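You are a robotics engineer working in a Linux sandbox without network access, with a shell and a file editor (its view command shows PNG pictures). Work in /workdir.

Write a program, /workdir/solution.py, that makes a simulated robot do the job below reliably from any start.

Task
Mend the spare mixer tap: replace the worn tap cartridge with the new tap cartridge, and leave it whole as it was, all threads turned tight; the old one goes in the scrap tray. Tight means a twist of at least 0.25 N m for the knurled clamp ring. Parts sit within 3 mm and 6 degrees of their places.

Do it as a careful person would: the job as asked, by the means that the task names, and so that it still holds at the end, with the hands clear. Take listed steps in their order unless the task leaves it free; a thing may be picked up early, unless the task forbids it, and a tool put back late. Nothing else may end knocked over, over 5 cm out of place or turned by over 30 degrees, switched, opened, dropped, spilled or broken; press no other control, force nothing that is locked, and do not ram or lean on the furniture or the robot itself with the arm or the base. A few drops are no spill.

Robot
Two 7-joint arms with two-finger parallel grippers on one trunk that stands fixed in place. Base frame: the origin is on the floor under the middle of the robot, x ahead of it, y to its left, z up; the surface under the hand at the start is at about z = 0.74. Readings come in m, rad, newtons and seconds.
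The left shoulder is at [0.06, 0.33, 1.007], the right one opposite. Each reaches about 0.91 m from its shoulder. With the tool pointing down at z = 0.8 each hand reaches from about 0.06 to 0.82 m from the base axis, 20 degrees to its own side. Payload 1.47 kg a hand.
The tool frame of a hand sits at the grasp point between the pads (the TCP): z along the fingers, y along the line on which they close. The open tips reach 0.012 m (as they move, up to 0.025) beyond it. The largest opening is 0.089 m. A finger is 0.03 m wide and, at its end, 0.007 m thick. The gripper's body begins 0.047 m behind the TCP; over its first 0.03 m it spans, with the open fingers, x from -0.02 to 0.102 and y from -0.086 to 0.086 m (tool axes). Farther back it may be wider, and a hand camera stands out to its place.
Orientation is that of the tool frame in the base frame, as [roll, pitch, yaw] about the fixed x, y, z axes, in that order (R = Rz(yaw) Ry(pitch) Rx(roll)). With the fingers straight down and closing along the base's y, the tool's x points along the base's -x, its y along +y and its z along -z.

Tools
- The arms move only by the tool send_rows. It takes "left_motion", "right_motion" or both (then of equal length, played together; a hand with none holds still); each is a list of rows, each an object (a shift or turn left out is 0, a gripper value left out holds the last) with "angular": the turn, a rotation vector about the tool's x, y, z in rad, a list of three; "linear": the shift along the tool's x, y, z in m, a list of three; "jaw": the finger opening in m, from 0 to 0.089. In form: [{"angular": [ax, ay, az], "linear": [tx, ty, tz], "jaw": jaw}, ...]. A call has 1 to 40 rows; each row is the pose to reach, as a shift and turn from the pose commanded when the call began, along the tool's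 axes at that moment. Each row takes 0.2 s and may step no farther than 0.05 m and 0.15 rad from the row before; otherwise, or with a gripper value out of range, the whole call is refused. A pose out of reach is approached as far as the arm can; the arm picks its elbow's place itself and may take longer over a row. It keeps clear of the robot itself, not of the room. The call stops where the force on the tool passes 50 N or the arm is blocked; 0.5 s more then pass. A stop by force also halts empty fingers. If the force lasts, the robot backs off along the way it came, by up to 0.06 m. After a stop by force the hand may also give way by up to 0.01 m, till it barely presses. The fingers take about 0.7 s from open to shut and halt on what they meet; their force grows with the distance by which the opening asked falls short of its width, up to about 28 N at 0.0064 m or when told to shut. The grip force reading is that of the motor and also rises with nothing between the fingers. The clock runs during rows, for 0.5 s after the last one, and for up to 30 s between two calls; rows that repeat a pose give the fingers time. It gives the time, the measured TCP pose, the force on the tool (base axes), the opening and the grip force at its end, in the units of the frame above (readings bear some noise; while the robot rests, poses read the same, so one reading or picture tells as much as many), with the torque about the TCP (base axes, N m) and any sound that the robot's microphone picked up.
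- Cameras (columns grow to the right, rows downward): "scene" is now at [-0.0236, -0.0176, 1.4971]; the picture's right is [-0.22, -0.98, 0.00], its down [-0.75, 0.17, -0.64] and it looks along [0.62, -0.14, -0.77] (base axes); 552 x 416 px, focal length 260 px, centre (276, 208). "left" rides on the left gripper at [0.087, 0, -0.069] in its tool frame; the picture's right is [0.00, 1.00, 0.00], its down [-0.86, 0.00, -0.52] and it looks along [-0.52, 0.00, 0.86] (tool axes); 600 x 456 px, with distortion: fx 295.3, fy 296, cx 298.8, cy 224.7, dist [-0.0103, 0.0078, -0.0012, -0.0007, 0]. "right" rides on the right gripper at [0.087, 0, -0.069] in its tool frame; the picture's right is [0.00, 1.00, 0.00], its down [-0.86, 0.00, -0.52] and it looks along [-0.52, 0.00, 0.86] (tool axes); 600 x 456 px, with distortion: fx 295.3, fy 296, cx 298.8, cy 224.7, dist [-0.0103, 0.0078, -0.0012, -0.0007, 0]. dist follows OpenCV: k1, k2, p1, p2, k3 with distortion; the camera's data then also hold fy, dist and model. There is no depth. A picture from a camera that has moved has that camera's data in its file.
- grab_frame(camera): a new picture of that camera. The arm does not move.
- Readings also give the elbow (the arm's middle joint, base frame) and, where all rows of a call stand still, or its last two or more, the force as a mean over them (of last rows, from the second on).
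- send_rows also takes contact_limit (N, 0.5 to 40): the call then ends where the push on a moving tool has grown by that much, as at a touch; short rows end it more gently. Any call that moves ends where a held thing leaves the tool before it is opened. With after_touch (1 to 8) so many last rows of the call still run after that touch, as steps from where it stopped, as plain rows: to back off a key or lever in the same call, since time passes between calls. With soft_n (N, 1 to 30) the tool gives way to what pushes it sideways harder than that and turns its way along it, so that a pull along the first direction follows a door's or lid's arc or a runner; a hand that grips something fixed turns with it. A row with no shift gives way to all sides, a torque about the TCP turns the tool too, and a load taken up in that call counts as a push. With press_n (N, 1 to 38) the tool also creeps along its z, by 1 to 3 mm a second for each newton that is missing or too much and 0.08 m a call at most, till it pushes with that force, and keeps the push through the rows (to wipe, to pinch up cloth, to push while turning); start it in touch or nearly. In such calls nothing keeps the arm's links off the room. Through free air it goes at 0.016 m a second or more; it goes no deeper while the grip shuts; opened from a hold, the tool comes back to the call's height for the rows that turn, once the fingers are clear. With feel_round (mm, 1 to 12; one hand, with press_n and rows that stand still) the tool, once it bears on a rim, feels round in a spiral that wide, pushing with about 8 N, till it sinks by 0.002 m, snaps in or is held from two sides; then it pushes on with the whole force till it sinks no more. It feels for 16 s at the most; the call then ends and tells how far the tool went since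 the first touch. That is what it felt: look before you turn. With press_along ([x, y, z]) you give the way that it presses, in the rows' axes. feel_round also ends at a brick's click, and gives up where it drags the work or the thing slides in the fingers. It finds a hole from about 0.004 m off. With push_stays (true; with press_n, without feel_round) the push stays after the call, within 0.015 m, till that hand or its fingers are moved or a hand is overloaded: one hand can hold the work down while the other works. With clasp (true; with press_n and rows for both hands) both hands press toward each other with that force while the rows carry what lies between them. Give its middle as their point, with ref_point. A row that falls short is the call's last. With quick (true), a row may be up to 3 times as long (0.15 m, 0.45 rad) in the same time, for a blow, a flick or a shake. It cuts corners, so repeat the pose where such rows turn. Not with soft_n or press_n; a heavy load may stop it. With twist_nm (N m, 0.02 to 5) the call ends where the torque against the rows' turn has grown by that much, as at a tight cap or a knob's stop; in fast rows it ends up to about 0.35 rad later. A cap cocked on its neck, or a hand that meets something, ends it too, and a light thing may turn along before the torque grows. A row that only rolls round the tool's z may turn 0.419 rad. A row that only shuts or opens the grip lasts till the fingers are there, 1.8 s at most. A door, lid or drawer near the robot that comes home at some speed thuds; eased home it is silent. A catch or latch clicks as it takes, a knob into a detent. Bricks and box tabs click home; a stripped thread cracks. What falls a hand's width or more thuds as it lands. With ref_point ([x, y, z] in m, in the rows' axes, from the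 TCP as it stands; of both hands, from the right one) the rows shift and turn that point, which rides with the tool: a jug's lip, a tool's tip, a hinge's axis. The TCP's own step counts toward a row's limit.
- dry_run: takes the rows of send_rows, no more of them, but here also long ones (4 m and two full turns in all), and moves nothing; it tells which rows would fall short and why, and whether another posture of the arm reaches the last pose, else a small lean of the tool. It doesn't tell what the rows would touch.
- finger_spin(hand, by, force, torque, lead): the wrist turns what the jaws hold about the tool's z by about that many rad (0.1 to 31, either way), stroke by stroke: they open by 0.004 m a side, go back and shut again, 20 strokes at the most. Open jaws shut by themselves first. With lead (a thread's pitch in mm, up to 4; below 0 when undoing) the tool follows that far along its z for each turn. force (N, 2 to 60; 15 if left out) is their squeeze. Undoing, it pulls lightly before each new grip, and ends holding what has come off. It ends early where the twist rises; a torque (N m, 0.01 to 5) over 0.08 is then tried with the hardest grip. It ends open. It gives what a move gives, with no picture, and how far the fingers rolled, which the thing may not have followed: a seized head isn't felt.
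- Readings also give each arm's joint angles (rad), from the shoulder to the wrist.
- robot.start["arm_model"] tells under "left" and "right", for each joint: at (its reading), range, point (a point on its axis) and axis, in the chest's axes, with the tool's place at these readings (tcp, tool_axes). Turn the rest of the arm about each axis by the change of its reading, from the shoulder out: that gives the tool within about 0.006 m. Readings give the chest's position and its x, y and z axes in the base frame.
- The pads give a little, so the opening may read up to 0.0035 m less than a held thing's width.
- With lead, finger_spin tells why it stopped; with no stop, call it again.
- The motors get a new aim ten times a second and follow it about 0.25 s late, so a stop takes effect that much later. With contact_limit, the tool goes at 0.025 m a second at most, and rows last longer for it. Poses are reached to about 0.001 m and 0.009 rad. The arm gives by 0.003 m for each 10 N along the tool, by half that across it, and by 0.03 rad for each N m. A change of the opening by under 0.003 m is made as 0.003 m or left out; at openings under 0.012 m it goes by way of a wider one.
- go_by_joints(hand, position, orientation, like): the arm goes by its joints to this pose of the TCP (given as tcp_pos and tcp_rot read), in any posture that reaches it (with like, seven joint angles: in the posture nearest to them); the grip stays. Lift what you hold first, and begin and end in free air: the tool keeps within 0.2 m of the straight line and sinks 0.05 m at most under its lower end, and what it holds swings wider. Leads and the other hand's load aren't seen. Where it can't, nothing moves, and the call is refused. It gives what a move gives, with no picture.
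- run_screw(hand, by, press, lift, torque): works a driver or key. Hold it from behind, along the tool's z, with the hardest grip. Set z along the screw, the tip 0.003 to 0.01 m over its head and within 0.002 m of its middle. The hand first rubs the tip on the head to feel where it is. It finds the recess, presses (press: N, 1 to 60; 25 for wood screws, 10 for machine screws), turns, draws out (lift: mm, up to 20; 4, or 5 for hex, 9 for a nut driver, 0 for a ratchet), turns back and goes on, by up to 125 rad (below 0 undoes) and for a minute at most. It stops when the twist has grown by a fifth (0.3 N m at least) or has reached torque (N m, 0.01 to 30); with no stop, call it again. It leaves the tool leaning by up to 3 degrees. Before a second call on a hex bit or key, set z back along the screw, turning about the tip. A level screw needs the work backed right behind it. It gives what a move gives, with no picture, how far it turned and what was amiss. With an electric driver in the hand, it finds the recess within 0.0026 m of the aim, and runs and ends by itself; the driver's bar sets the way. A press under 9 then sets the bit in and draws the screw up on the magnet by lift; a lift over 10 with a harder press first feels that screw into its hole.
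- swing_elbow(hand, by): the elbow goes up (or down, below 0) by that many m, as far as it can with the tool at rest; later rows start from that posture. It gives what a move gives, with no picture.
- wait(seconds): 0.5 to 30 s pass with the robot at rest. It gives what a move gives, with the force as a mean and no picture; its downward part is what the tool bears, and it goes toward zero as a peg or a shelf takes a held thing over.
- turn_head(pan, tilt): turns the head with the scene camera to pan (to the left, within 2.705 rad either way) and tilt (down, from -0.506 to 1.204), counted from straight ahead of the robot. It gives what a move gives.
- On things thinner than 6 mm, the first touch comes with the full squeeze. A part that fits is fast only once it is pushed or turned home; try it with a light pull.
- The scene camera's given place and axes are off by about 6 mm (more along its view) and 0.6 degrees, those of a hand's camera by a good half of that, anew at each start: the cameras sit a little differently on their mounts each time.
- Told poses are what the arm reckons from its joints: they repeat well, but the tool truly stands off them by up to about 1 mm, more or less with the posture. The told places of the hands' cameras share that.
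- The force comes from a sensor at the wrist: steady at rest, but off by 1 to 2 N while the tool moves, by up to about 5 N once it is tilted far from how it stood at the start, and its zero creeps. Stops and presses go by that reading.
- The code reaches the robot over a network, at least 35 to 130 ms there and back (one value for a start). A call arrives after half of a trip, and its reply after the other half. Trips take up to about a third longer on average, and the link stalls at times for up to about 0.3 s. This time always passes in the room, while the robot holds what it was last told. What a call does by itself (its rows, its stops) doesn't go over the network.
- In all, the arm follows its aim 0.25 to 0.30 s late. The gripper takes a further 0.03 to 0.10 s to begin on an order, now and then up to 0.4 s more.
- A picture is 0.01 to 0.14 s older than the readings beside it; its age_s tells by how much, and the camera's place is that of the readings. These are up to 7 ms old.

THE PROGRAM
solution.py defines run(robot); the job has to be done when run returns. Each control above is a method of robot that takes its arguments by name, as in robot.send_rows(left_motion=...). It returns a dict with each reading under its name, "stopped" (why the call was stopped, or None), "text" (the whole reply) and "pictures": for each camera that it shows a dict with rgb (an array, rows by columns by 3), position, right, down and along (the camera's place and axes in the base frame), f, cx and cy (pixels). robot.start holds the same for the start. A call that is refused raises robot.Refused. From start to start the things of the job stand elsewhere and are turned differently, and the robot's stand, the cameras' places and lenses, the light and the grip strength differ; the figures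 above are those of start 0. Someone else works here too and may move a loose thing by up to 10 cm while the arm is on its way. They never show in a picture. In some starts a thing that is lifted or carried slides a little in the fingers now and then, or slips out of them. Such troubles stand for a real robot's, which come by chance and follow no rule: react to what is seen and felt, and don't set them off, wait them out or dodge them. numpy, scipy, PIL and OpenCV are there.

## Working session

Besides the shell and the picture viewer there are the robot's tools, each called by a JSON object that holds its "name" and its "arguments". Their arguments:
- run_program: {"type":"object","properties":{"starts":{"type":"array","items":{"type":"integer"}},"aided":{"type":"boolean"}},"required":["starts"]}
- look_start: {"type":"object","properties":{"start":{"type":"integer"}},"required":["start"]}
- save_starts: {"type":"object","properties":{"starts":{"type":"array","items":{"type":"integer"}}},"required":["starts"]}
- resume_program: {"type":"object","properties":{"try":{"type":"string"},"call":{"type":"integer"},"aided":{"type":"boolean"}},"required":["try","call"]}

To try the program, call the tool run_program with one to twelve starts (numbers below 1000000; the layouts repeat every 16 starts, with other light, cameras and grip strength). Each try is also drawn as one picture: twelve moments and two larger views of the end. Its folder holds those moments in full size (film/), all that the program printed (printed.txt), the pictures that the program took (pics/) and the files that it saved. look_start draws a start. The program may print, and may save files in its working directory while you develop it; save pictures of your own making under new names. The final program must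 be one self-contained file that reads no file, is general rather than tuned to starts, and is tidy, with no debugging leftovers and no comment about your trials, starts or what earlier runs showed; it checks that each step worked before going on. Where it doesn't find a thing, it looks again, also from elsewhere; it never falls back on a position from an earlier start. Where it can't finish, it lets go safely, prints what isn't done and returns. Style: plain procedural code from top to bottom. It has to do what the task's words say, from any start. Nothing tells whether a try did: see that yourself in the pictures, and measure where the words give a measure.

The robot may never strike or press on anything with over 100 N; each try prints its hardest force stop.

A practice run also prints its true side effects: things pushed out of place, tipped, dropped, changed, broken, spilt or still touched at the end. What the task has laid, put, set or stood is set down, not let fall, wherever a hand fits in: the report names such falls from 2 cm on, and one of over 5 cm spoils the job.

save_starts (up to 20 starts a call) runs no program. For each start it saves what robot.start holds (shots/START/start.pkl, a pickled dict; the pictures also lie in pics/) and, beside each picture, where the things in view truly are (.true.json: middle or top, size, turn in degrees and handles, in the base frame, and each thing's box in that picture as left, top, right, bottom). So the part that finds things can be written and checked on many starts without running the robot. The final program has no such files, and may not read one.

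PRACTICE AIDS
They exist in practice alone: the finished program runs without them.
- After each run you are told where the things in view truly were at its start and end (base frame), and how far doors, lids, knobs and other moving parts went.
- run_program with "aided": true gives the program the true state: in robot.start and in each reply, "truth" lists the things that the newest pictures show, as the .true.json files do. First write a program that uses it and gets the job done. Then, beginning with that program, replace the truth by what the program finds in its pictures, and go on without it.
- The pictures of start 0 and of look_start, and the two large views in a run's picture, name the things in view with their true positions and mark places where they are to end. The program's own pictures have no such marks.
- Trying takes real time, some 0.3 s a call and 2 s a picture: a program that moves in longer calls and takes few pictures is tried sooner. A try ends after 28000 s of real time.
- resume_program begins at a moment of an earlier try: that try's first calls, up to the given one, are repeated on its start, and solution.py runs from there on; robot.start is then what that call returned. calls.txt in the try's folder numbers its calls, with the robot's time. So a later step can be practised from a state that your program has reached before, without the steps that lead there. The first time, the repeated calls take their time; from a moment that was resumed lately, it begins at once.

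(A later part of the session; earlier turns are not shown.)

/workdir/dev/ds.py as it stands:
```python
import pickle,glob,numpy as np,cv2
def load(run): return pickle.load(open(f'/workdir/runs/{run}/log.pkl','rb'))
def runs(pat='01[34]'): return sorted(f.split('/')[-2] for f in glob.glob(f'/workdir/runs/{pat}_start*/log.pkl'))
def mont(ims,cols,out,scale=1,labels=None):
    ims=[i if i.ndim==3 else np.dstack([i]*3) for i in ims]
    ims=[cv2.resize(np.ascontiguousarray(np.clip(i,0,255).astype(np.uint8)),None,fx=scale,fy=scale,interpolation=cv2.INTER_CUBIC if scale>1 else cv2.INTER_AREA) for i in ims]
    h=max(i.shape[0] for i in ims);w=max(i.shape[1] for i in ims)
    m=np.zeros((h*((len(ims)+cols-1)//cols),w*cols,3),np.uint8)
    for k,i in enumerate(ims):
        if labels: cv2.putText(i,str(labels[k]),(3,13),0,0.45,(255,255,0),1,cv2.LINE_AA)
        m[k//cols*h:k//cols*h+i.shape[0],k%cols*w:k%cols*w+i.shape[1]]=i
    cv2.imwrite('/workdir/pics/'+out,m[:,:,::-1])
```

```bash
cd /workdir/dev; cat p2_motion.py
```

```text
# ---------------------------------------------------------------- moving
# The pose of a tool is [x, y, z, yaw, tilt]: at yaw 0 its camera is on the robot's side, and a tilt raises it.

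SAFE = 0.97
MARGIN = 0.011
job = SimpleNamespace()


class Setback(Exception):
    """A step went wrong in a way that another try may mend."""


def wrap(angle, centre=0):
    return centre + (angle - centre + np.pi) % (2 * np.pi) - np.pi


def tool_axes(tool):
    return Rotation.from_euler("ZY", tool[3:5]).as_matrix() * [-1, 1, -1]


def tool_pose(position, axes):
    return np.r_[position, np.arctan2(-axes[0, 1], axes[1, 1]), np.arctan2(axes[2, 0], -axes[2, 2])]


def at_height(tool, z):
    return np.r_[tool[:2], z, tool[3:]]


def middle_yaw(hand, tool):
    """The yaw at which the wrist is in the middle of its range."""
    return np.arctan2(tool[1] - hand.shoulder[1], tool[0] - hand.shoulder[0]) + hand.side * np.pi


def spare_reach(hand, tool):
    wrist = tool[:3] - 0.247 * tool_axes(tool)[:, 2] - hand.shoulder
    return 0.645 - np.hypot(wrist[2], np.hypot(wrist[0], wrist[1]) - 0.076)


def ease(hand, tool):
    """Positive if the arm can take the pose: the lesser of its spare reach and its wrist's spare turn."""
    return min(spare_reach(hand, tool), 0.05 * (2.75 - abs(wrap(tool[3] - middle_yaw(hand, tool)))))


def within_reach(tool):
    """The pose, drawn in toward the shoulder as far as need be."""
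    tool = np.array(tool)
    while spare_reach(job.hand, tool) < 0.006:
        tool[:2] += 0.002 * (job.hand.shoulder[:2] - tool[:2])
    return tool


def reading(name):
    return np.array(job.reply[f"{job.hand.name}_{name}"])


def measured():
    return reading("tcp_pos"), Rotation.from_euler("xyz", reading("tcp_rot")).as_matrix()


def here():
    """The measured pose, with the yaw counted on through the wrist's whole range."""
    tool = tool_pose(*measured())
    tool[3] = wrap(tool[3], middle_yaw(job.hand, tool) + job.hand.side * reading("joint angles")[6])
    return tool


def send(rows, **options):
    """Play rows; tells whether they ended at a touch."""
    job.reply = job.robot.send_rows(**{f"{job.hand.name}_motion": rows}, **options)
    stop = job.reply["stopped"] or ""
    if job.held and reading("gripper_width") < job.hand.least - 0.002:
        job.held, job.lost_at = None, reading("tcp_pos")
        raise Setback("it slipped out of the fingers")
    if "passed its limit" in stop or "blocked" in stop:
        raise Setback("the arm ran into something")
    return "as much as was asked" in stop


def move(goal, step=0.03, jaw=None, **options):
    """Go straight to a pose; tells whether a touch ended the move."""
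    goal = np.r_[goal[:3], wrap(goal[3], middle_yaw(job.hand, goal)), goal[4]]
    for _ in range(12):
        start, (position, axes) = here(), measured()
        count = int(max(np.linalg.norm(goal[:3] - start[:3]) / step, np.linalg.norm(goal[3:] - start[3:]) / 0.125)) + 1
        rows = [{"linear": (axes.T @ (tool[:3] - position)).tolist(),
                 "angular": Rotation.from_matrix(axes.T @ tool_axes(tool)).as_rotvec().tolist(),
                 **({} if jaw is None else {"jaw": jaw})} for tool in np.linspace(start, goal, count + 1)[1:25]]
        if send(rows, **options):
            return True
        if count == len(rows) and not job.reply["stopped"]:
            return False
    raise Setback("the arm cannot get there")


def creep(goal, step=0.005, limit=6):
    """Go to a pose among things, where no touch is expected."""
    if move(goal, step, contact_limit=limit):
        raise Setback("something was in the way")


def touch_down(goal, beyond=0.01):
    """Come down on something that is expected at about this pose; tells how much higher it was met."""
    if not move(at_height(goal, goal[2] + 0.012), 0.005, contact_limit=4):
        move(at_height(goal, goal[2] - beyond), 0.002, contact_limit=3)
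    return here()[2] - goal[2]


def rise(z=SAFE):
    if here()[2] < z - 0.002:
        move(within_reach(at_height(here(), z)), 0.015)


def set_jaws(opening):
    send([{"jaw": opening}])
    return float(reading("gripper_width"))


def withdraw():
    rise()
    move(np.array([0.25, 0.36 * job.hand.side, 1.08, 0.3 * job.hand.side, 0]))


def use(hand):
    """Work with this hand from now on; the other one gets out of its way."""
    if hand is not job.hand:
        withdraw()
        job.hand = hand


# ---------------------------------------------------------------- looking

VOXELS = np.mgrid[0.3:0.9:0.005, -0.5:0.5:0.005, TABLE:TABLE + 0.275:0.01].transpose(3, 1, 2, 0)


def look():
    """Take a picture. Wherever it shows the bare table, the space in front of that is known to be free."""
    picture = job.robot.grab_frame(camera=job.hand.name)["pictures"][job.hand.name]
    view = make_view(picture, job.hand.mount, *measured(), float(reading("gripper_width")))
    bare = cv2.erode(view.colour["table"], np.ones((2, 2)))
    job.free |= np.logical_or.accumulate([sample(bare, project(view, level)) > 0.9 for level in VOXELS])
    return view


def look_at(spot, turn=QUARTER, z=SAFE, back=0.0):
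    """Look down at a spot, with the tool turned to the hand's own side and set back toward its camera."""
    yaw, side = job.hand.side * turn, job.hand.side
    x = np.clip(spot[0], 0.32, job.places["tap"][0] + 0.06 if "tap" in job.places else 0.62)
    y = side * np.clip(side * spot[1], -0.2, 0.4)
    rise(min(z, SAFE))
    move(within_reach(np.array([x - back * np.cos(yaw), y - back * np.sin(yaw), z, yaw, 0])))
    return look()


def survey():
    """Bring both hands over the table, find the tap and choose the hand that is to work on it."""
    views = []
    for hand in sorted(job.hands, key=lambda hand: abs(job.reply[f"{hand.name}_tcp_pos"][1])):
        job.reply = job.robot.go_by_joints(hand=hand.name, position=[0.42, 0.17 * hand.side, 1.08],
                                           orientation=[np.pi, 0, np.pi], like=[0.3, -0.3, 0.1, 1.9, 0, 1.4, -2.7])
    for job.hand in job.hands:
        set_jaws(0.089)
        views.append(look())
    rests = [(TABLE, yaw, 0) for yaw in np.radians(np.arange(0, 180, 10))]
    for job.hand, ahead in ((job.hand, None), *product(job.hands, (0.52, 0.62))):
        if ahead:
            views = [look_at([ahead, 0.17 * job.hand.side], 0.3, 1.05)]
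        found = [item for view in views for item in search(view, "tap", rests, [0.6, 0], 0.45, [0, 1, 3])]
        score, pose = max(found, key=lambda item: item[0], default=(0, None))
        if score > 0.25:
            job.places["tap"], job.lost_at = pose, pose[:3] - [0.1, 0, 0]
            job.worker, job.hand = sorted(job.hands, key=lambda hand: -hand.side * pose[1])
            return use(job.worker)
    raise Setback("the tap is nowhere to be seen")


def calibrate(shape, stands):
    """Fit the tap and the camera's mount to views from several sides; gives the tap's pose and the views."""
    views = [look_at(job.places["tap"], *stand) for stand in stands]
    mount = job.hand.mount.copy()
    pose = refine(views, shape, job.places["tap"], [0, 1, 3], (6, 5, 4, 3, 2, 1.5, 1), mount)
    if edge_score(views, shape, pose) < 0.3:
        raise Setback("the views of the tap do not agree")
    job.hand.mount = mount
    return pose, views


def measure_tap():
    """Measure the tap, and tell its spout's end from the other by the handle's lever."""
    tap, views = calibrate(SHAPES["tap"], [(turn, SAFE, 0.037) for turn in (0.35, 3 * QUARTER, QUARTER)])
    tap[3] = max((tap[3], tap[3] + np.pi), key=lambda yaw: sum(
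        likeness(view, "handle", np.r_[tap[:2], PARTS["handle"].seat, yaw, 0]) for view in views))
    job.places["tap"] = tap


def measure_axis():
    """With the handle off, measure again on the cover and the stem, from as close as the parts are handled."""
    shape = (SHAPES["tap"] + raised(SHAPES["cover"], PARTS["cover"].seat - TABLE)
             + raised(CARTRIDGE[1:3], PARTS["worn cartridge"].seat - TABLE))
    set_jaws(0.089)
    stands = [(QUARTER, SAFE, 0.037), (QUARTER, 0.91, 0), (3 * QUARTER, 0.91, 0), (3 * QUARTER, SAFE, 0.037)]
    job.places["tap"] = calibrate(shape, stands)[0]


def unknowns(name, roll=0.0):
    """The entries of a resting thing's pose that a picture can tell: a round part on its end shows no yaw."""
    return [0, 1, 3] if name in ("handle", "tray") or "cartridge" in name or roll % np.pi else [0, 1]


def evidence(views, name, pose, ground):
    """How much of the views a pose explains: of two that fit, the one that has more edges wins."""
    return sum((likeness(view, name, pose, ground) - 0.15) * len(outline(view, SHAPES[name], pose)[0])
               for view in views)


def spot(name, views, centre, radius):
    """Likely poses of a thing within the radius, on the table, the tap's plate or the tray, the best first."""
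    grounds = [("table", TABLE, centre, radius)]
    for support, colour, height, size in (("tap", "slate", 0.0227, 0.075), ("tray", "yellow", 0.004, 0.05)):
        place = job.places.get(support)
        if name in PARTS and place is not None and np.linalg.norm(place[:2] - centre[:2]) < radius + size:
            grounds.append((colour, TABLE + height, place, size))
    found = []
    for view, (ground, level, middle, size), roll in product(views, grounds, np.radians(ROLLS[name])):
        if abs(np.sin(roll)) > 0.99 and ground != "table" and "cartridge" not in name:
            continue
        free, z = unknowns(name, roll), level - extent(name, roll)[0][2]
        yaws = [0] if 3 not in free else range(0, 360, 15) if roll or name == "handle" else range(0, 90, 10)
        rests = [(z, job.places["tap"][3] + np.radians(yaw), roll) for yaw in yaws]
        for _, pose in search(view, name, rests, middle[:2], size, free, ground)[:3]:
            found.append((refine(views, SHAPES[name], pose, free), ground))
    found.sort(key=lambda item: -evidence(views, name, *item))
    return [(np.median([likeness(view, name, pose, ground) for view in views]), pose) for pose, ground in found]


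def leaning(name, views, pose):
    """The pose of a part that leans or lies on another thing, if that fits the views much better."""
    starts = [pose + [0, 0, lift, yaw, 0] for lift in (0, 0.008)
              for yaw in ((0,) if 3 in unknowns(name, pose[4]) else (0, QUARTER))]
    best = max((refine(views, SHAPES[name], start, [0, 1, 2, 3, 4]) for start in starts),
               key=lambda trial: evidence(views, name, trial, None))
    best[4] = wrap(best[4])
    best[3:] += (np.pi, -2 * best[4]) if best[4] < 0 and name != "handle" else 0
    differs = abs(wrap(best[4] - pose[4])) > 0.15 or best[2] > pose[2] + 0.003
    return best if differs and evidence(views, name, best, None) > 1.3 * evidence(views, name, pose, None) else pose


def key_side(views, pose):
    """The standing cartridge's pose, turned to where its narrow white key shows."""
    key = filling(CARTRIDGE[3:], 0.001)
    key, body = key[key[:, 0] > 0.0135][::5], CARTRIDGE[:2] + [drum(8.5, 56, 76)]
    trials = [np.r_[pose[:3], yaw, 0] for yaw in np.radians(np.arange(0, 360, 5))]
    votes = 0
    for view in views:
        white = np.array([np.mean(in_sight(body, key, axes_of(trial).T @ (view.eye - pose[:3]))
                                  * sample(view.colour["silver"], project(view, placed(key, trial))[None]))
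                          for trial in trials])
        votes += np.maximum(white - np.roll(white, 7) - np.roll(white, -7), 0)
    votes = sum(np.roll(votes, shift) * (4 - abs(shift)) for shift in range(-3, 4))
    return refine(views, CARTRIDGE, trials[np.argmax(votes)], [0, 1, 3], (1.5, 1, 1))


def sightings(name, last):
    """Likely poses of a thing, from views all over the table: the clear ones at once, the doubtful ones last."""
    sweep = sorted(product((0.38, 0.52, 0.66), (-0.2, 0, 0.2)), key=lambda xy: np.linalg.norm(xy - last))
    doubtful = []
    for centre, turn in product([last, *sweep], (QUARTER, 3 * QUARTER)):
        view = look_at(centre, turn)
        for radius in (0.02, 0.25):
            found = spot(name, [view], np.array(centre), radius)
            yield from (pose for score, pose in found if score > 0.35)
            doubtful += [item for item in found if item[0] > 0.1]
    yield from (pose for _, pose in sorted(doubtful, key=lambda item: -item[0]))


def inspect(name, guess):
    """The pose of a thing as seen from three sides, or None if these views do not bear it out."""
    turns = sorted(np.array([1, 2, 3]) * QUARTER, key=lambda turn: abs(job.hand.side * turn - here()[3]))
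    views = [look_at(guess, turn) for turn in turns]
    for _, pose in spot(name, views, guess, 0.04)[:1]:
        if name in PARTS:
            pose = leaning(name, views, pose)
        if np.median([likeness(view, name, pose) for view in views]) > 0.27:
            return key_side(views, pose) if name == "new cartridge" and not pose[4] else pose
    return None


def locate(name):
    """Find a loose thing; unless it is just as it was left, and has no key to tell, it is inspected anew."""
    known, tried = job.places.get(name), []
    use(job.worker)
    for guess in sightings(name, (job.lost_at if known is None else known)[:2]):
        if len(tried) < 8 and all(np.linalg.norm(guess[:2] - other[:2]) > 0.03 for other in tried):
            tried.append(guess)
            as_left = known is not None and np.abs(guess - known)[[0, 1, 4]].max() < 0.005
            pose = guess if as_left and name != "new cartridge" else inspect(name, guess)
            if pose is not None:
                job.places[name] = pose
                return
    raise Setback(f"the {name} is nowhere to be seen")


def recheck(name):
    """From close above, see that the part is still there; the measured camera also tells its place better."""
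    view, known = look(), job.places[name]
    found = search(view, name, [known[2:]], known[:2], 0.012, [0, 1], None)
    if not found or found[0][0] < 0.2 or np.linalg.norm(found[0][1][:2] - known[:2]) > 0.012:
        raise Setback("it is no longer where it was")
    if job.hand is job.worker:
        job.places[name] = refine([view], SHAPES[name], found[0][1], unknowns(name, known[4]), (1.5, 1))


# ---------------------------------------------------------------- planning

def obstacles(without):
    """A tree of points in all things but one, and in all space that no picture has shown to be free."""
    known = {name: placed(filling(BULKS[name]), pose) for name, pose in job.places.items()}
    gaps = cKDTree(np.vstack(list(known.values()))[:, :2]).query(VOXELS[0, ..., :2], distance_upper_bound=0.012)[0]
    others = [points for name, points in known.items() if name != without]
    return cKDTree(np.vstack([VOXELS[~job.free & np.isinf(gaps)], *others]), balanced_tree=False)


def gripper_points(opening):
    body = [box(-20, 20, -50, 50, -77, -47), box(20, 110, -45, 45, -110, -47), drum(50, -200, -77)]
    return np.vstack([edges_of(finger_blocks(opening), np.ones(3), 0.005)[0], filling(body, 0.02),
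                      edges_of(body, np.ones(3), 0.015)[0]])


def room(tree, points, enough):
    """How far the points are from any obstacle, up to enough; of two that touch, the deeper one gets less."""
    gaps = np.minimum(tree.query(points, distance_upper_bound=enough)[0], enough)
    return gaps.min() + gaps.mean() - enough


def widths_for(name, pose, by_lever=False):
    """The least and the greatest width that the jaws may meet on a part."""
    width = PARTS[name].width
    if by_lever:
        return 0.006, 0.016
    return (width - 0.005, 2 * extent(name)[1][1] + 0.008) if pose[4] else (width - 0.003, width + 0.003)


def grasp_for(name, pose, turn, tilt=0.0, shift=0.0, by_lever=False):
    """The tool's pose for gripping a part: turned from its yaw, tilted, and with the part off the pads' middle.

    Of a fallen part the fingers cover only the half at its foot, and leave the rest for the other hand.
    """
    part, lean = PARTS[name], np.sin(pose[4])
    tips = pose[:3] + [0, 0, part.hold]
    if pose[4] or by_lever:
        along = 0.02 if by_lever else extent(name)[1][2] / 2 - 0.0025 - 0.015 * abs(lean)
        tips = placed(np.array([0.05 * by_lever, -0.01 * lean, along]), pose) - [0, 0, 0.003 * by_lever]
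        tips[2] = max(tips[2], pose[2] + extent(name, pose[4])[0][2] + 0.002)
    tool = np.r_[tips[:2], tips[2] + 0.005 * abs(tilt), pose[3] + turn, tilt]
    tool[:3] -= tool_axes(tool) @ [shift - 0.028 * tilt, 0, tip_reach(0.014 if by_lever else part.width)]
    return tool


def carried(grasp, pose, target):
    """Where a tool that grips a part at its pose has to go to bring it to the target."""
    turn = axes_of(target) @ axes_of(pose).T
    return tool_pose(target[:3] + turn @ (grasp[:3] - pose[:3]), turn @ tool_axes(grasp))


def grips_for(name, pose):
    """The ways to grip a part, as (turn, tilt, shift, by_lever); the jaws always meet two flat or round sides."""
    turns = np.arange(0, 4, 1 if "cartridge" in name else 1 / 3) * QUARTER
    if name == "handle" or pose[4] % np.pi:
        turns = [0, np.pi] if name == "handle" else [-QUARTER, QUARTER]
    slants = [(0, 0), (-0.35, 0), (0.35, 0)] + [(0, -0.012), (0, 0.012)] * (not pose[4])
    levers = [False] if name != "handle" else [True] if abs(np.cos(pose[4])) < 0.7 else [False, True]
    return [(turn, *slant, by_lever) for turn, slant, by_lever in product(turns, slants, levers)]


def purpose_of(name, hand, grip, target):
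    """What a grip is good for: to "place" the part at the target, to "hand over", to "tip over" or only to "park"."""
    pose, (_, tilt, _, by_lever) = job.places[name], grip
    upright = np.cos(pose[4])
    if name == "handle" and abs(upright) < 0.4:
        return "tip over"
    if tilt or by_lever:
        return "park"
    if name not in FLAT and upright < (-0.98 if name == "handle" else 0.35):
        return "hand over"
    if hand is job.worker and not pose[4] and ease(hand, carried(grasp_for(name, pose, *grip), pose, target)) > 0.003:
        return "place"
    return "park"


def plan_grasp(name, target):
    """The hand and the grip with most room for a part, and that grip's purpose. Grips that failed come last."""
    pose, tree, options = job.places[name], obstacles(name), []
    for hand, grip in product(job.hands, grips_for(name, pose)):
        grasp, purpose = grasp_for(name, pose, *grip), purpose_of(name, hand, grip, target)
        points = gripper_points(widths_for(name, pose, grip[3])[1] + MARGIN) @ tool_axes(grasp).T + grasp[:3]
        merit = min(room(tree, points, 0.01), 2 * ease(hand, grasp))
        merit += 0.004 * (purpose != "park" and merit > 0.002) - 0.003 * abs(grip[1]) - 0.15 * abs(grip[2])
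        merit -= 0.006 * sum(np.abs(grasp - failed)[[0, 1, 4]].max() < 0.005 and abs(np.sin(grasp[3] - failed[3])) < 0.2
                             for failed in job.failed_grasps)
        options.append((merit + 0.0005 * np.cos(grasp[3] - hand.side * QUARTER), hand, grip, purpose))
    return max(options, key=lambda option: option[0])[1:]


def plan_parking(name, grasp, pose):
    """A free place near the tap for a part, within easy reach of this hand and of the working one."""
    tree, tap = obstacles(name), job.places["tap"]
    fingers = gripper_points(float(reading("gripper_width")) + 0.014) @ tool_axes(grasp).T
    outside = edges_of(SHAPES[name], np.ones(3), 0.01)[0]

    def merit(target):
        tool = carried(grasp, pose, target)
        reach = min(ease(job.hand, tool), spare_reach(job.worker, at_height(tool, SAFE) * [1, 1, 1, 1, 0]))
        space = min(room(tree, placed(outside, target), 0.04) / 2, room(tree, fingers + tool[:3], 0.02))
        return min(reach, space) - 0.02 * np.linalg.norm(target[:2] - tap[:2])

    spots = np.mgrid[0.35:tap[0] - 0.05:0.015, tap[1] - 0.24:tap[1] + 0.24:0.015].reshape(2, -1).T
    z = TABLE - extent(name, pose[4])[0][2]
    return max((np.r_[xy, z, pose[3:]] for xy in spots), key=merit)
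```

```bash
cd /workdir/dev; cat p3_job.py
```

```text
# ---------------------------------------------------------------- handling

def seat_of(name):
    """The part's pose on the tap; the cartridge's key lies a quarter turn from the spout."""
    tap = job.places["tap"]
    return np.r_[tap[:2], PARTS[name].seat, tap[3] - QUARTER * ("cartridge" in name), 0]


def over_tap(name):
    """The grip on a part that sits on the tap: the jaws close across the spout's line."""
    spout = job.places["tap"][3]
    yaw = spout + np.pi * round((job.hand.side * QUARTER - spout) / np.pi)
    return grasp_for(name, seat_of(name), yaw - seat_of(name)[3])


def clasp(least, most):
    """Shut the jaws on something whose width lies between the two."""
    width, job.hand.least = set_jaws(0), least
    if not least < width < most:
        raise Setback(f"the jaws closed to {width * 1000:.0f} mm")


def lift(name, pose, limit=10):
    """Lift a gripped part from its pose and note how it lies in the jaws, which have drawn it to their middle."""
    grasp, across = here(), measured()[1][:, 1]
    pose = pose - np.r_[across * (across @ (pose[:3] - grasp[:3])), 0, 0]
    job.places.pop(name, None)
    job.held, job.lost_at = SimpleNamespace(name=name, grasp=grasp, pose=pose), pose
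    if move(at_height(grasp, grasp[2] + 0.035), 0.003, contact_limit=limit):
        move(grasp, 0.003, contact_limit=limit)
        release()
        raise Setback("it is caught on something")


def tool_at(target):
    return carried(job.held.grasp, job.held.pose, target)


def release():
    job.held = None
    set_jaws(min(float(reading("gripper_width")) + 0.014, 0.089))


def carry_over(target):
    """Lift the held part clear of the tap and bring it over the target."""
    foot = 0.868 if "cartridge" in job.held.name else 0.908
    z = tool_at(at_height(target, foot - extent(job.held.name, target[4])[0][2]))[2]
    rise(z)
    move(within_reach(at_height(tool_at(target), z)))


def set_down(target):
    """Set the held part down at the target below it."""
    if touch_down(tool_at(target), 0.03) > 0.02:
        job.free &= np.linalg.norm(VOXELS - target[:3], axis=-1) > 0.03
        raise Setback("something was in the way")
    job.places[job.held.name] = target
    release()
    creep(at_height(here(), here()[2] + 0.03))


def park():
    target = plan_parking(job.held.name, job.held.grasp, job.held.pose)
    carry_over(target)
    set_down(target)


def back_out():
    """Draw the open fingers straight back from a hand-over, and leave the middle to the other hand."""
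    move(here() - np.r_[0.07 * measured()[1][:, 2], 0, 0])
    withdraw()


def hand_over():
    """Hold an overturned part out to the other hand, which takes it by its top and so can stand it up."""
    giver, held, meeting = job.hand, job.held, np.array([0.40, 0, 1.0])
    taker, half = next(hand for hand in job.hands if hand is not giver), extent(held.name)[1][2] / 2
    in_hand = tool_axes(held.grasp).T
    axis = in_hand @ axes_of(held.pose)[:, 2]
    way = 1 if axis[0] > 0.7 else -1
    offer = np.r_[meeting, way * giver.side * QUARTER, np.arctan2(way * axis[2], way * axis[0])]
    offer[:3] -= tool_axes(offer) @ (in_hand @ (held.pose[:3] - held.grasp[:3]) + half * axis)
    rise(1.0)
    move(offer * [1, 1, 1, 1, 0])
    move(offer)

    gap = 0.0025 + tip_reach(PARTS[held.name].width)
    take = np.r_[meeting + [0, taker.side * gap, 0], giver.side * QUARTER, -QUARTER]
    widths = widths_for(held.name, held.pose)
    job.hand, job.held = taker, None
    try:
        move(take * [1, 1, 1, 1, 0] + [0, 0.18 * taker.side, 0, 0, 0], jaw=widths[1] + MARGIN)
        move(take + [0, 0.05 * taker.side, 0, 0, 0])
        creep(take, 0.004)
        clasp(*widths)
    except Setback:
        release()
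        back_out()
        job.hand, job.held = giver, held
        raise
    job.hand = giver
    release()
    back_out()
    upright = np.r_[meeting - [0, 0, half + gap], take[3] - held.grasp[3] + held.pose[3], 0]
    job.hand, job.held = taker, SimpleNamespace(name=held.name, grasp=np.r_[meeting, take[3], 0], pose=upright)
    move(job.held.grasp)


def tip_over(pose):
    """Push a handle that lies on its side over onto its foot."""
    top = np.r_[axes_of(pose)[:2, 2], 0, 0, 0]
    tool = np.r_[pose[:2], TABLE + 0.03 + tip_reach(0), here()[3], 0]
    move(at_height(tool + 0.047 * top, tool[2] + 0.04), jaw=0)
    set_jaws(0)
    creep(tool + 0.047 * top)
    move(tool - 0.005 * top, 0.004, contact_limit=8)


def pick(name, target):
    """Take a part from the table; one that cannot be taken to the target as it lies is first stood somewhere better."""
    for _ in range(4):
        locate(name)
        hand, grip, purpose = plan_grasp(name, target)
        use(hand)
        grasp, widths = grasp_for(name, job.places[name], *grip), widths_for(name, job.places[name], grip[3])
        job.failed_grasps.append(grasp)
        move(within_reach(at_height(grasp, SAFE)), jaw=widths[1] + MARGIN)
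        creep(within_reach(at_height(grasp, grasp[2] + 0.05)))
        recheck(name)
        pose = job.places[name]
        grasp = grasp_for(name, pose, *grip)
        creep(at_height(grasp, grasp[2] + 0.035))
        if move(grasp, 0.004, contact_limit=4) and here()[2] > grasp[2] + 0.003:
            raise Setback("something was in the way")
        clasp(*widths)
        job.failed_grasps.clear()
        if "cartridge" in name or pose[4] % np.pi:
            pose[3] = here()[3] - grip[0]
        if purpose == "place":
            free = [0, 1, 3] if name == "handle" else [0, 1]
            return lift(name, refine([look()], SHAPES[name], pose, free, (4, 3, 2, 1.5, 1)))
        lift(name, pose)
        if purpose == "hand over":
            hand_over()
        park()
        job.lost_at = job.places.pop(name)
        if purpose == "tip over":
            tip_over(job.lost_at)
    raise Setback("no grip takes it to its place")


def feel_top(name, press=0):
    """How much higher than at first the part stands on the tap; well below zero if it is not there."""
    part = PARTS[name]
    use(job.worker)
    tool = at_height(over_tap(name), part.top + tip_reach(part.span))
    rise(0.96)
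    move(within_reach(at_height(tool, 0.96)), jaw=part.span)
    set_jaws(part.span)
    touch_down(tool)
    if press:
        send([{}] * 10, press_n=press)
    excess = here()[2] - tool[2]
    rise(0.945)
    if abs(excess) < 0.0025:
        job.first_felt.setdefault(part.top, excess)
    return excess - job.first_felt.get(part.top, 0)


def unscrew():
    """Undo the gripped clamp ring in long strokes of the wrist, until a light pull lifts it."""
    tool, widths = over_tap("clamp ring"), widths_for("clamp ring", seat_of("clamp ring"))
    job.reply = job.robot.finger_spin(hand=job.hand.name, by=-1, force=60, lead=-1.5)
    turned, middle = 1, middle_yaw(job.hand, tool)
    for _ in range(8):
        set_jaws(widths[1] + MARGIN)
        move(np.r_[tool[:2], tool[2] + min(turned, 19) * 0.0015 / (2 * np.pi), middle - 2.45, 0])
        clasp(*widths)
        turned += 4.9
        move(np.r_[tool[:2], tool[2] + min(turned, 19) * 0.0015 / (2 * np.pi), middle + 2.45, 0])
        if turned > 20:
            if not move(at_height(here(), here()[2] + 0.012), 0.002, contact_limit=8):
                return move(at_height(tool, here()[2]))
    raise Setback("it does not come off its thread")


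def lift_off(name, excess):
    """Take a part off the tap. One that stands too high may hang askew: it is taken wide and low, from either side."""
    grasp, pose, askew = over_tap(name), seat_of(name), excess > 0.006
    if excess > 0.002:
        grasp[2] += excess - 0.005 * askew
        pose[2] += excess
    least, most = (PARTS[name].width - 0.005, 0.078) if askew else widths_for(name, pose)
    if askew and name != "handle" and job.setbacks % 2 == 0:
        grasp[3] = np.pi
        move(at_height(grasp, here()[2]))
    set_jaws(most + MARGIN)
    move(grasp, 0.004, contact_limit=5)
    clasp(least, most)
    if name == "clamp ring" and not askew:
        unscrew()
        pose[2] += here()[2] - grasp[2]
    lift(name, pose, 35 if name == "cover" else 15)


def in_tray():
    tray, worn = job.places["tray"], job.places["worn cartridge"]
    return not worn[4] and np.abs(axes_of(tray).T @ (worn - tray)[:3]).max() < 0.032


def scrap():
    """Stand the held cartridge in the tray, following the tray if it has been moved."""
    for _ in range(3):
        tray = job.places["tray"]
        target = np.r_[tray[:2], TABLE + 0.004, job.held.pose[3], 0]
        carry_over(target)
        score, seen = (spot("tray", [look()], tray, 0.2) or [(0, None)])[0]
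        if score < 0.3:
            return park()
        job.places["tray"] = seen
        if np.linalg.norm(seen[:2] - tray[:2]) < 0.008:
            return set_down(target)
    raise Setback("the tray does not stay in its place")


def tighten():
    """Screw the clamp ring down until the twist is well over what counts as tight."""
    tool = over_tap("clamp ring")
    set_jaws(PARTS["clamp ring"].width + 0.014)
    move(at_height(tool, tool[2] + 0.0045), 0.004, contact_limit=5)
    for _ in range(5):
        job.reply = job.robot.finger_spin(hand=job.hand.name, by=26, force=25, lead=1.5, torque=0.38)
        if "rose to the torque" in (job.reply["stopped"] or ""):
            return
    raise Setback("it does not get tight")


def insert(name):
    """Lower the held part onto the tap, feeling for the way in if it lands on an edge."""
    seat = seat_of(name)
    carry_over(seat)
    tool = tool_at(at_height(seat, seat[2] + {"clamp ring": 0.0045, "cover": 0.0015}.get(name, 0)))
    move(at_height(tool, here()[2]))
    if touch_down(tool) > 0.003:
        send([{}] * 5, press_n=10, feel_round=3)
        if here()[2] - tool[2] > 0.012:
            raise Setback("it does not go on")
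    release()


# ---------------------------------------------------------------- the job

def take_off(name):
    """Take a part off the tap, if it is still there, and see where it is then."""
    if name not in job.places:
        excess = feel_top(name)
        if excess > -0.003:
            lift_off(name, excess)
            if name == "worn cartridge" and excess < 0.002:
                scrap()
            else:
                park()
    locate(name)


def throw_out():
    """See that the worn cartridge stands in the tray, and put it there if it does not."""
    for _ in range(3):
        locate("worn cartridge")
        locate("tray")
        if in_tray():
            return
        pick("worn cartridge", at_height(job.places["tray"], TABLE + 0.004))
        scrap()
    raise Setback("it does not stay in the tray")


def put_on(name):
    """Put a part on the tap, taking it off first if it sits badly, and feel that it is home."""
    if name not in job.places:
        excess = feel_top(name)
        if excess > (0.0025 if name == "cover" else 0.001):
            lift_off(name, excess)
            park()
        elif excess < -0.003:
            locate(name)
    if name in job.places:
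        pick(name, seat_of(name))
        insert(name)
    if name == "clamp ring":
        tighten()
    excess = feel_top(name, 12 if name != "cover" else 36 if job.setbacks else 28)
    if not -0.002 < excess < 0.001:
        job.lost_at = here()
        raise Setback(f"it stands {excess * 1000:.1f} mm off its height")


def let_go():
    """After a setback: put down what is still held, and get the hand up."""
    if job.held:
        park()
    elif reading("grip_force") > 5:
        release()
    rise()


def persist(step, *arguments):
    """Do a step, trying again after each setback."""
    title = " ".join([step.__name__.replace("_", " "), *arguments])
    for job.setbacks in range(6):
        try:
            if job.setbacks:
                let_go()
            return step(*arguments)
        except (Setback, job.robot.Refused) as setback:
            print(f"{title}: {setback}")
    raise Setback(title)


def run(robot):
    job.robot, job.reply, job.held = robot, robot.start, None
    job.places, job.first_felt, job.failed_grasps = {}, {}, []
    job.free = np.zeros(VOXELS.shape[:-1], bool)
    chest, chest_axes = np.array(robot.start["chest position"]), np.array(robot.start["chest axes"])
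    job.hands = [SimpleNamespace(name=name, side=side, mount=np.zeros(6),
                                 shoulder=chest + robot.start["arm_model"][name]["point"][0] @ chest_axes)
                 for name, side in (("left", 1), ("right", -1))]
    job.hand = job.hands[0]
    try:
        persist(survey)
        persist(measure_tap)
        persist(locate, "tray")
        persist(locate, "new cartridge")
        persist(take_off, "handle")
        persist(measure_axis)
        for name in ("cover", "stop ring", "clamp ring", "washer", "worn cartridge"):
            persist(take_off, name)
        persist(throw_out)
        for name in ("new cartridge", "washer", "clamp ring", "stop ring", "cover", "handle"):
            persist(put_on, name)
        print("The tap is mended.")
    except Setback as failure:
        print(f"The tap is not mended: '{failure}' and the steps after it are not done.")
    for step in (let_go, withdraw):
        with suppress(Setback):
            persist(step)
```

```bash
cd /workdir/dev; cat show.sh; cat hook_drop.py; cat harness.py; cat ds3.py; ls /workdir; ls /workdir/tries 2>/dev/null | tail -20
```

```text
#!/bin/bash
# show.sh run_start  [from-pattern]
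grep -v "  move \|search \|touch_down\|plan_parking\|calibrate" /workdir/runs/$1/log.txt | cut -c1-${2:-170}

# ---- practice only: let parts fall on their way, to exercise the recovery
_rng = np.random.default_rng()
_S['drop'] = None
_carry = carry_over
def carry_over(target):
    name = job.held.name
    if _S['drop'] != name: return _carry(target)
    _S['drop'] = None
    z = tool_at(at_height(target, 0.868 if "cartridge" in name else 0.908))[2]
    rise(z)
    goal = within_reach(at_height(tool_at(target), z)); start, (position, axes) = here(), measured()
    goal[3] = wrap(goal[3], middle_yaw(job.hand, goal))
    count = int(max(np.linalg.norm(goal[:3] - start[:3]) / 0.02, np.linalg.norm(goal[3:] - start[3:]) / 0.125)) + 1
    k = min(int(_rng.uniform(0.05, 0.9) * count), 30)
    tools = list(np.linspace(start, goal, count + 1)[1:k + 3]); tools += [tools[-1]] * 5
    rows = [{"linear": (axes.T @ (tool[:3] - position)).tolist(), "angular": Rotation.from_matrix(axes.T @ tool_axes(tool)).as_rotvec().tolist(), **({'jaw': PARTS[name].width + 0.014 if i < k + 3 else 0} if i >= k else {})} for i, tool in enumerate(tools)]
    held, job.held = job.held, None
    send(rows); set_jaws(0); job.held = held
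    _log('DROP', name)
    send([{}])
for _n in ('hand_over', 'inspect', 'throw_out', 'tip_over'): _wrap(_n)
def _setup(robot):
    job.robot, job.reply, job.places, job.first_felt, job.held = robot, robot.start, {}, {}, None
    job.free = np.zeros(VOXELS.shape[:-1], bool)
    chest, chest_axes = np.array(robot.start["chest position"]), np.array(robot.start["chest axes"])
    job.hands = [SimpleNamespace(name=name, side=side, mount=np.zeros(6), shoulder=chest + robot.start["arm_model"][name]["point"][0] @ chest_axes) for name, side in (("left", 1), ("right", -1))]
    job.hand = job.hands[0]; job.failed_grasps = []
    persist(survey); persist(measure_tap); persist(locate, "tray"); persist(locate, "new cartridge")
def fetch(name):
    pick(name, seat_of(name)); park(); locate(name)
def _job(robot):
    _setup(robot)
    for name in ("handle", "cover", "stop ring", "clamp ring", "washer", "worn cartridge", "new cartridge"):
        _S['drop'] = name if name in _DROPS else None
        try:
            if name != 'new cartridge': persist(take_off, name)
            if name == 'worn cartridge': persist(throw_out)
            elif name in _DROPS: persist(fetch, name)
            _log('RESULT', name, 'ok', _f(_true(name)))
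        except Setback as e:
            _log('RESULT', name, 'FAILED', e); let_go()
        if name == 'handle': persist(measure_axis)
        if name == _DROPS[-1]: break
_run = _job


# ---- dev harness
import builtins as _b, pickle as _pk, time as _t, traceback as _tb
_LOG = open('log.txt', 'w', buffering=1)
_S = {'truth': {}, 'n': 0, 'pic': 0, 'views': []}
_NAME = {'tap handle': 'handle', 'tap cover': 'cover', 'heat stop ring': 'stop ring', 'knurled clamp ring': 'clamp ring', 'slip washer': 'washer', 'worn tap cartridge': 'worn cartridge', 'new tap cartridge': 'new cartridge', 'scrap tray': 'tray'}
def _f(a):
    if isinstance(a, np.ndarray) and a.ndim == 1 and a.size == 5: return '[%.1f %.1f %.1f %.0f %.0f]' % (*(a[:3] * 1000), *np.degrees(a[3:]))
    if isinstance(a, np.ndarray) and a.size < 9: return str(np.round(a, 4).tolist())
    if isinstance(a, (float, np.floating)): return '%.4f' % a
    if isinstance(a, SimpleNamespace): return getattr(a, 'name', 'v%s' % getattr(a, 'id', ''))
    if isinstance(a, (list, tuple)): return '(' + ', '.join(_f(x) for x in a[:4]) + ')' if not (a and isinstance(a[0], tuple) and isinstance(a[0][0], str)) else 'shape'
    return str(a)[:40]
def _log(*a): _b.print('%.0f #%d' % (getattr(job, 'reply', {}).get('clock', 0), _S['n']), *a, file=_LOG)
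def print(*a):
    _log('PRINT', *a); _b.print('%.0f' % job.reply['clock'], *a)
def _true(name):
    t = _S['truth'].get(name)
    if t is None: return None
    c = np.array(t['centre'][:2]); a = np.radians(t['yaw'])
    if t['tilt'] < 20:
        if 'cartridge' in name: c = c - 0.0016 * np.array([np.sin(a), -np.cos(a)]); a -= np.pi / 2
        if name == 'handle': c = c - 0.030 * np.array([np.cos(a), np.sin(a)])
    return np.r_[c, t['foot_top_z'][0], a, np.radians(t['tilt'])]
class _Proxy:
    def __init__(s, robot): s._r = robot; s.start = robot.start; s.Refused = robot.Refused
    def __getattr__(s, k):
        def call(**kw):
            r = getattr(s._r, k)(**kw); _S['n'] += 1
            if k == 'grab_frame':
                _S['truth'] = {_NAME[t['name']]: t for t in r.get('truth', []) if t['name'] in _NAME}
                _S['pic'] += 1
                _S['views'].append({'id': _S['pic'], 'call': _S['n'], 'hand': job.hand.name, 'mount': job.hand.mount.copy(), 'truth': r.get('truth', []), 'pic': r['pictures'][kw['camera']], 'places': {n: p.copy() for n, p in job.places.items()}, 'r': {a: b for a, b in job.reply.items() if a not in ('pictures', 'truth', 'arm_model')}})
                return r
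            extra = [l[:170] for l in r['text'].split('\n') if not l.startswith(('clock', 'left_', 'right_', 'chest', 'head', 'left joints', 'right joints', 'stops so', 'strokes')) and 'as much as was asked' not in l]
            if extra: _log('   >>', ' | '.join(extra))
            if any(o in kw for o in ('press_n', 'feel_round')): _log('   press', {a: b for a, b in kw.items() if 'motion' not in a}, r[job.hand.name + '_tcp_pos'], r[job.hand.name + '_ft_force'])
            return r
        return call
_depth = [0]
def _wrap(name, after=None):
    fn = globals()[name]
    def w(*a, **k):
        t0 = _t.process_time(); _depth[0] += 1
        try: out = fn(*a, **k)
        finally: _depth[0] -= 1
        dt = _t.process_time() - t0
        _log(' ' * _depth[0] + name, *[_f(x) for x in a], '->', _f(out), after(a, k, out) if after else '', '(%.1fs)' % dt if dt > 1.5 else '')
        return out
    w.__name__ = name; globals()[name] = w
def _err(name, pose):
    t = _true(name)
    return '' if t is None or pose is None else 'ERR ' + _f(np.r_[pose[:3] - t[:3], wrap(pose[3] - t[3]), t[4]])
_mv = make_view
def make_view(*a):
    v = _mv(*a); v.id = _S['pic']; return v
_search = search
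def search(view, name, *a):
    out = _search(view, name, *a); _log('      search', name, 'v%d' % view.id, [(round(float(s), 2), _f(p)) for s, p in out[:1]], [round(float(s), 2) for s, p in out[1:] if np.linalg.norm(p[:2] - out[0][1][:2]) > 0.03][:1]); return out
_move = move
def move(goal, *a, **k):
    out = _move(goal, *a, **k); d = here() - goal; d[3] = wrap(d[3])
    _log('        move', _f(np.array(goal)), k.get('contact_limit', ''), 'touch' if out else '', 'off', _f(d), 'F', reading('ft_force').tolist(), 'w', reading('gripper_width')); return out
for _n in ('feel_top', 'touch_down', 'plan_grasp', 'plan_parking', 'key_side', 'take_off', 'put_on', 'tighten', 'unscrew'): _wrap(_n)
_wrap('calibrate', lambda a, k, o: 'mount %s score %.2f' % (np.round(job.hand.mount * 1000, 1), edge_score(o[1], a[0], o[0])))
_wrap('locate', lambda a, k, o: _f(job.places[a[0]]) + _err(a[0], job.places[a[0]]))
_wrap('recheck', lambda a, k, o: 'v%d ' % _S['pic'] + _f(job.places[a[0]]) + _err(a[0], job.places[a[0]]))
_wrap('lift', lambda a, k, o: 'offset %s' % np.round(tool_axes(job.held.grasp).T @ (a[1][:3] - job.held.grasp[:3]) * 1000, 1))
_run = run
def run(robot):
    try: _run(_Proxy(robot))
    except Exception: _log(_tb.format_exc()); _b.print(_tb.format_exc()[-600:])
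    _pk.dump({'views': _S['views'], 'free': np.packbits(job.free)}, open('log.pkl', 'wb'))
import pickle,glob,re,sys,numpy as np,cv2
from ds import mont
import sol as V
from sol import *
NAME={'tap handle':'handle','tap cover':'cover','heat stop ring':'stop ring','knurled clamp ring':'clamp ring','slip washer':'washer','worn tap cartridge':'worn cartridge','new tap cartridge':'new cartridge','scrap tray':'tray'}
def load(run): return {l['id']:l for l in pickle.load(open(f'/workdir/runs/{run}/log.pkl','rb'))['views']}
def mk(l,mount=None):
    h=l['hand']; r=l['r']
    v=make_view(l['pic'],l['mount'] if mount is None else mount,np.array(r[h+'_tcp_pos']),Rotation.from_euler('xyz',r[h+'_tcp_rot']).as_matrix(),r[h+'_gripper_width'])
    v.rgb=cv2.undistort(l['pic']['rgb'],v.lens,np.array(l['pic']['dist'],float)); v.id=l['id']; return v
def truth(l,name):
    for t in l['truth']:
        if NAME.get(t['name'])==name:
            c=np.array(t['centre'][:2]); a=np.radians(t['yaw'])
            if 'cartridge' in name: c=c-0.0016*np.array([np.sin(a),-np.cos(a)]); a-=np.pi/2
            if name=='handle': c=c-0.030*np.array([np.cos(a),np.sin(a)])
            return np.r_[c,t['foot_top_z'][0],a,np.radians(t['tilt'])]
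def draw(v,shape,pose,half=50,size=240,dots=True):
    scale=size/half/2
    m=nearest_edges(v,shape,pose,1); uv=outline(v,shape,pose)[1]; c=np.round((uv.max(0)+uv.min(0))/2).astype(int)
    im=cv2.warpAffine(v.rgb,np.array([[-scale,0,(c[0]+half)*scale],[0,-scale,(c[1]+half)*scale]],float),(size,size),flags=cv2.INTER_CUBIC)
    im=(255*(im/255.)**0.7).astype(np.uint8)
    if dots:
        for p,s in zip(uv,m.merit): cv2.circle(im,tuple(np.round((c+half-p)*scale).astype(int).tolist()),1,(0,255,255) if s>0.25 else (255,0,255),-1)
    return im
def keyviews(run):
    out=[]
    for l in open(f'/workdir/runs/{run}/log.txt'):
        m=re.search(r'key_side \(v(\d+), v(\d+)\) \[(.*?)\]',l)
        if m: p=np.array(m[3].split(),float); out.append((int(m[1]),int(m[2]),np.r_[p[:3]/1000,np.radians(p[3:])]))
    return out
def drops(pat='017_*'):
    out=[]
    for d in sorted(glob.glob('/workdir/runs/'+pat)):
        for l in open(d+'/log.txt'):
            m=re.search(r'DROP (.*?) from.*lands \[(.*?)\].*views (\d+)',l)
            if m: out.append((d.split('/')[-1],m[1],np.array(m[2].split(),float),int(m[3])))
    return out
def rawtruth(l,name):
    return next((t for t in l['truth'] if NAME.get(t['name'])==name),None)
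def crop(v,point,half=45,size=160):
    c=project(v,np.array(point)[None])[0]; scale=size/half/2
    im=cv2.warpAffine(v.rgb,np.array([[-scale,0,(c[0]+half)*scale],[0,-scale,(c[1]+half)*scale]],float),(size,size),flags=cv2.INTER_CUBIC)
    return (255*(im/255.)**0.7).astype(np.uint8)
dev
pics
runs
shots
solution.py
start0
summ.py
```

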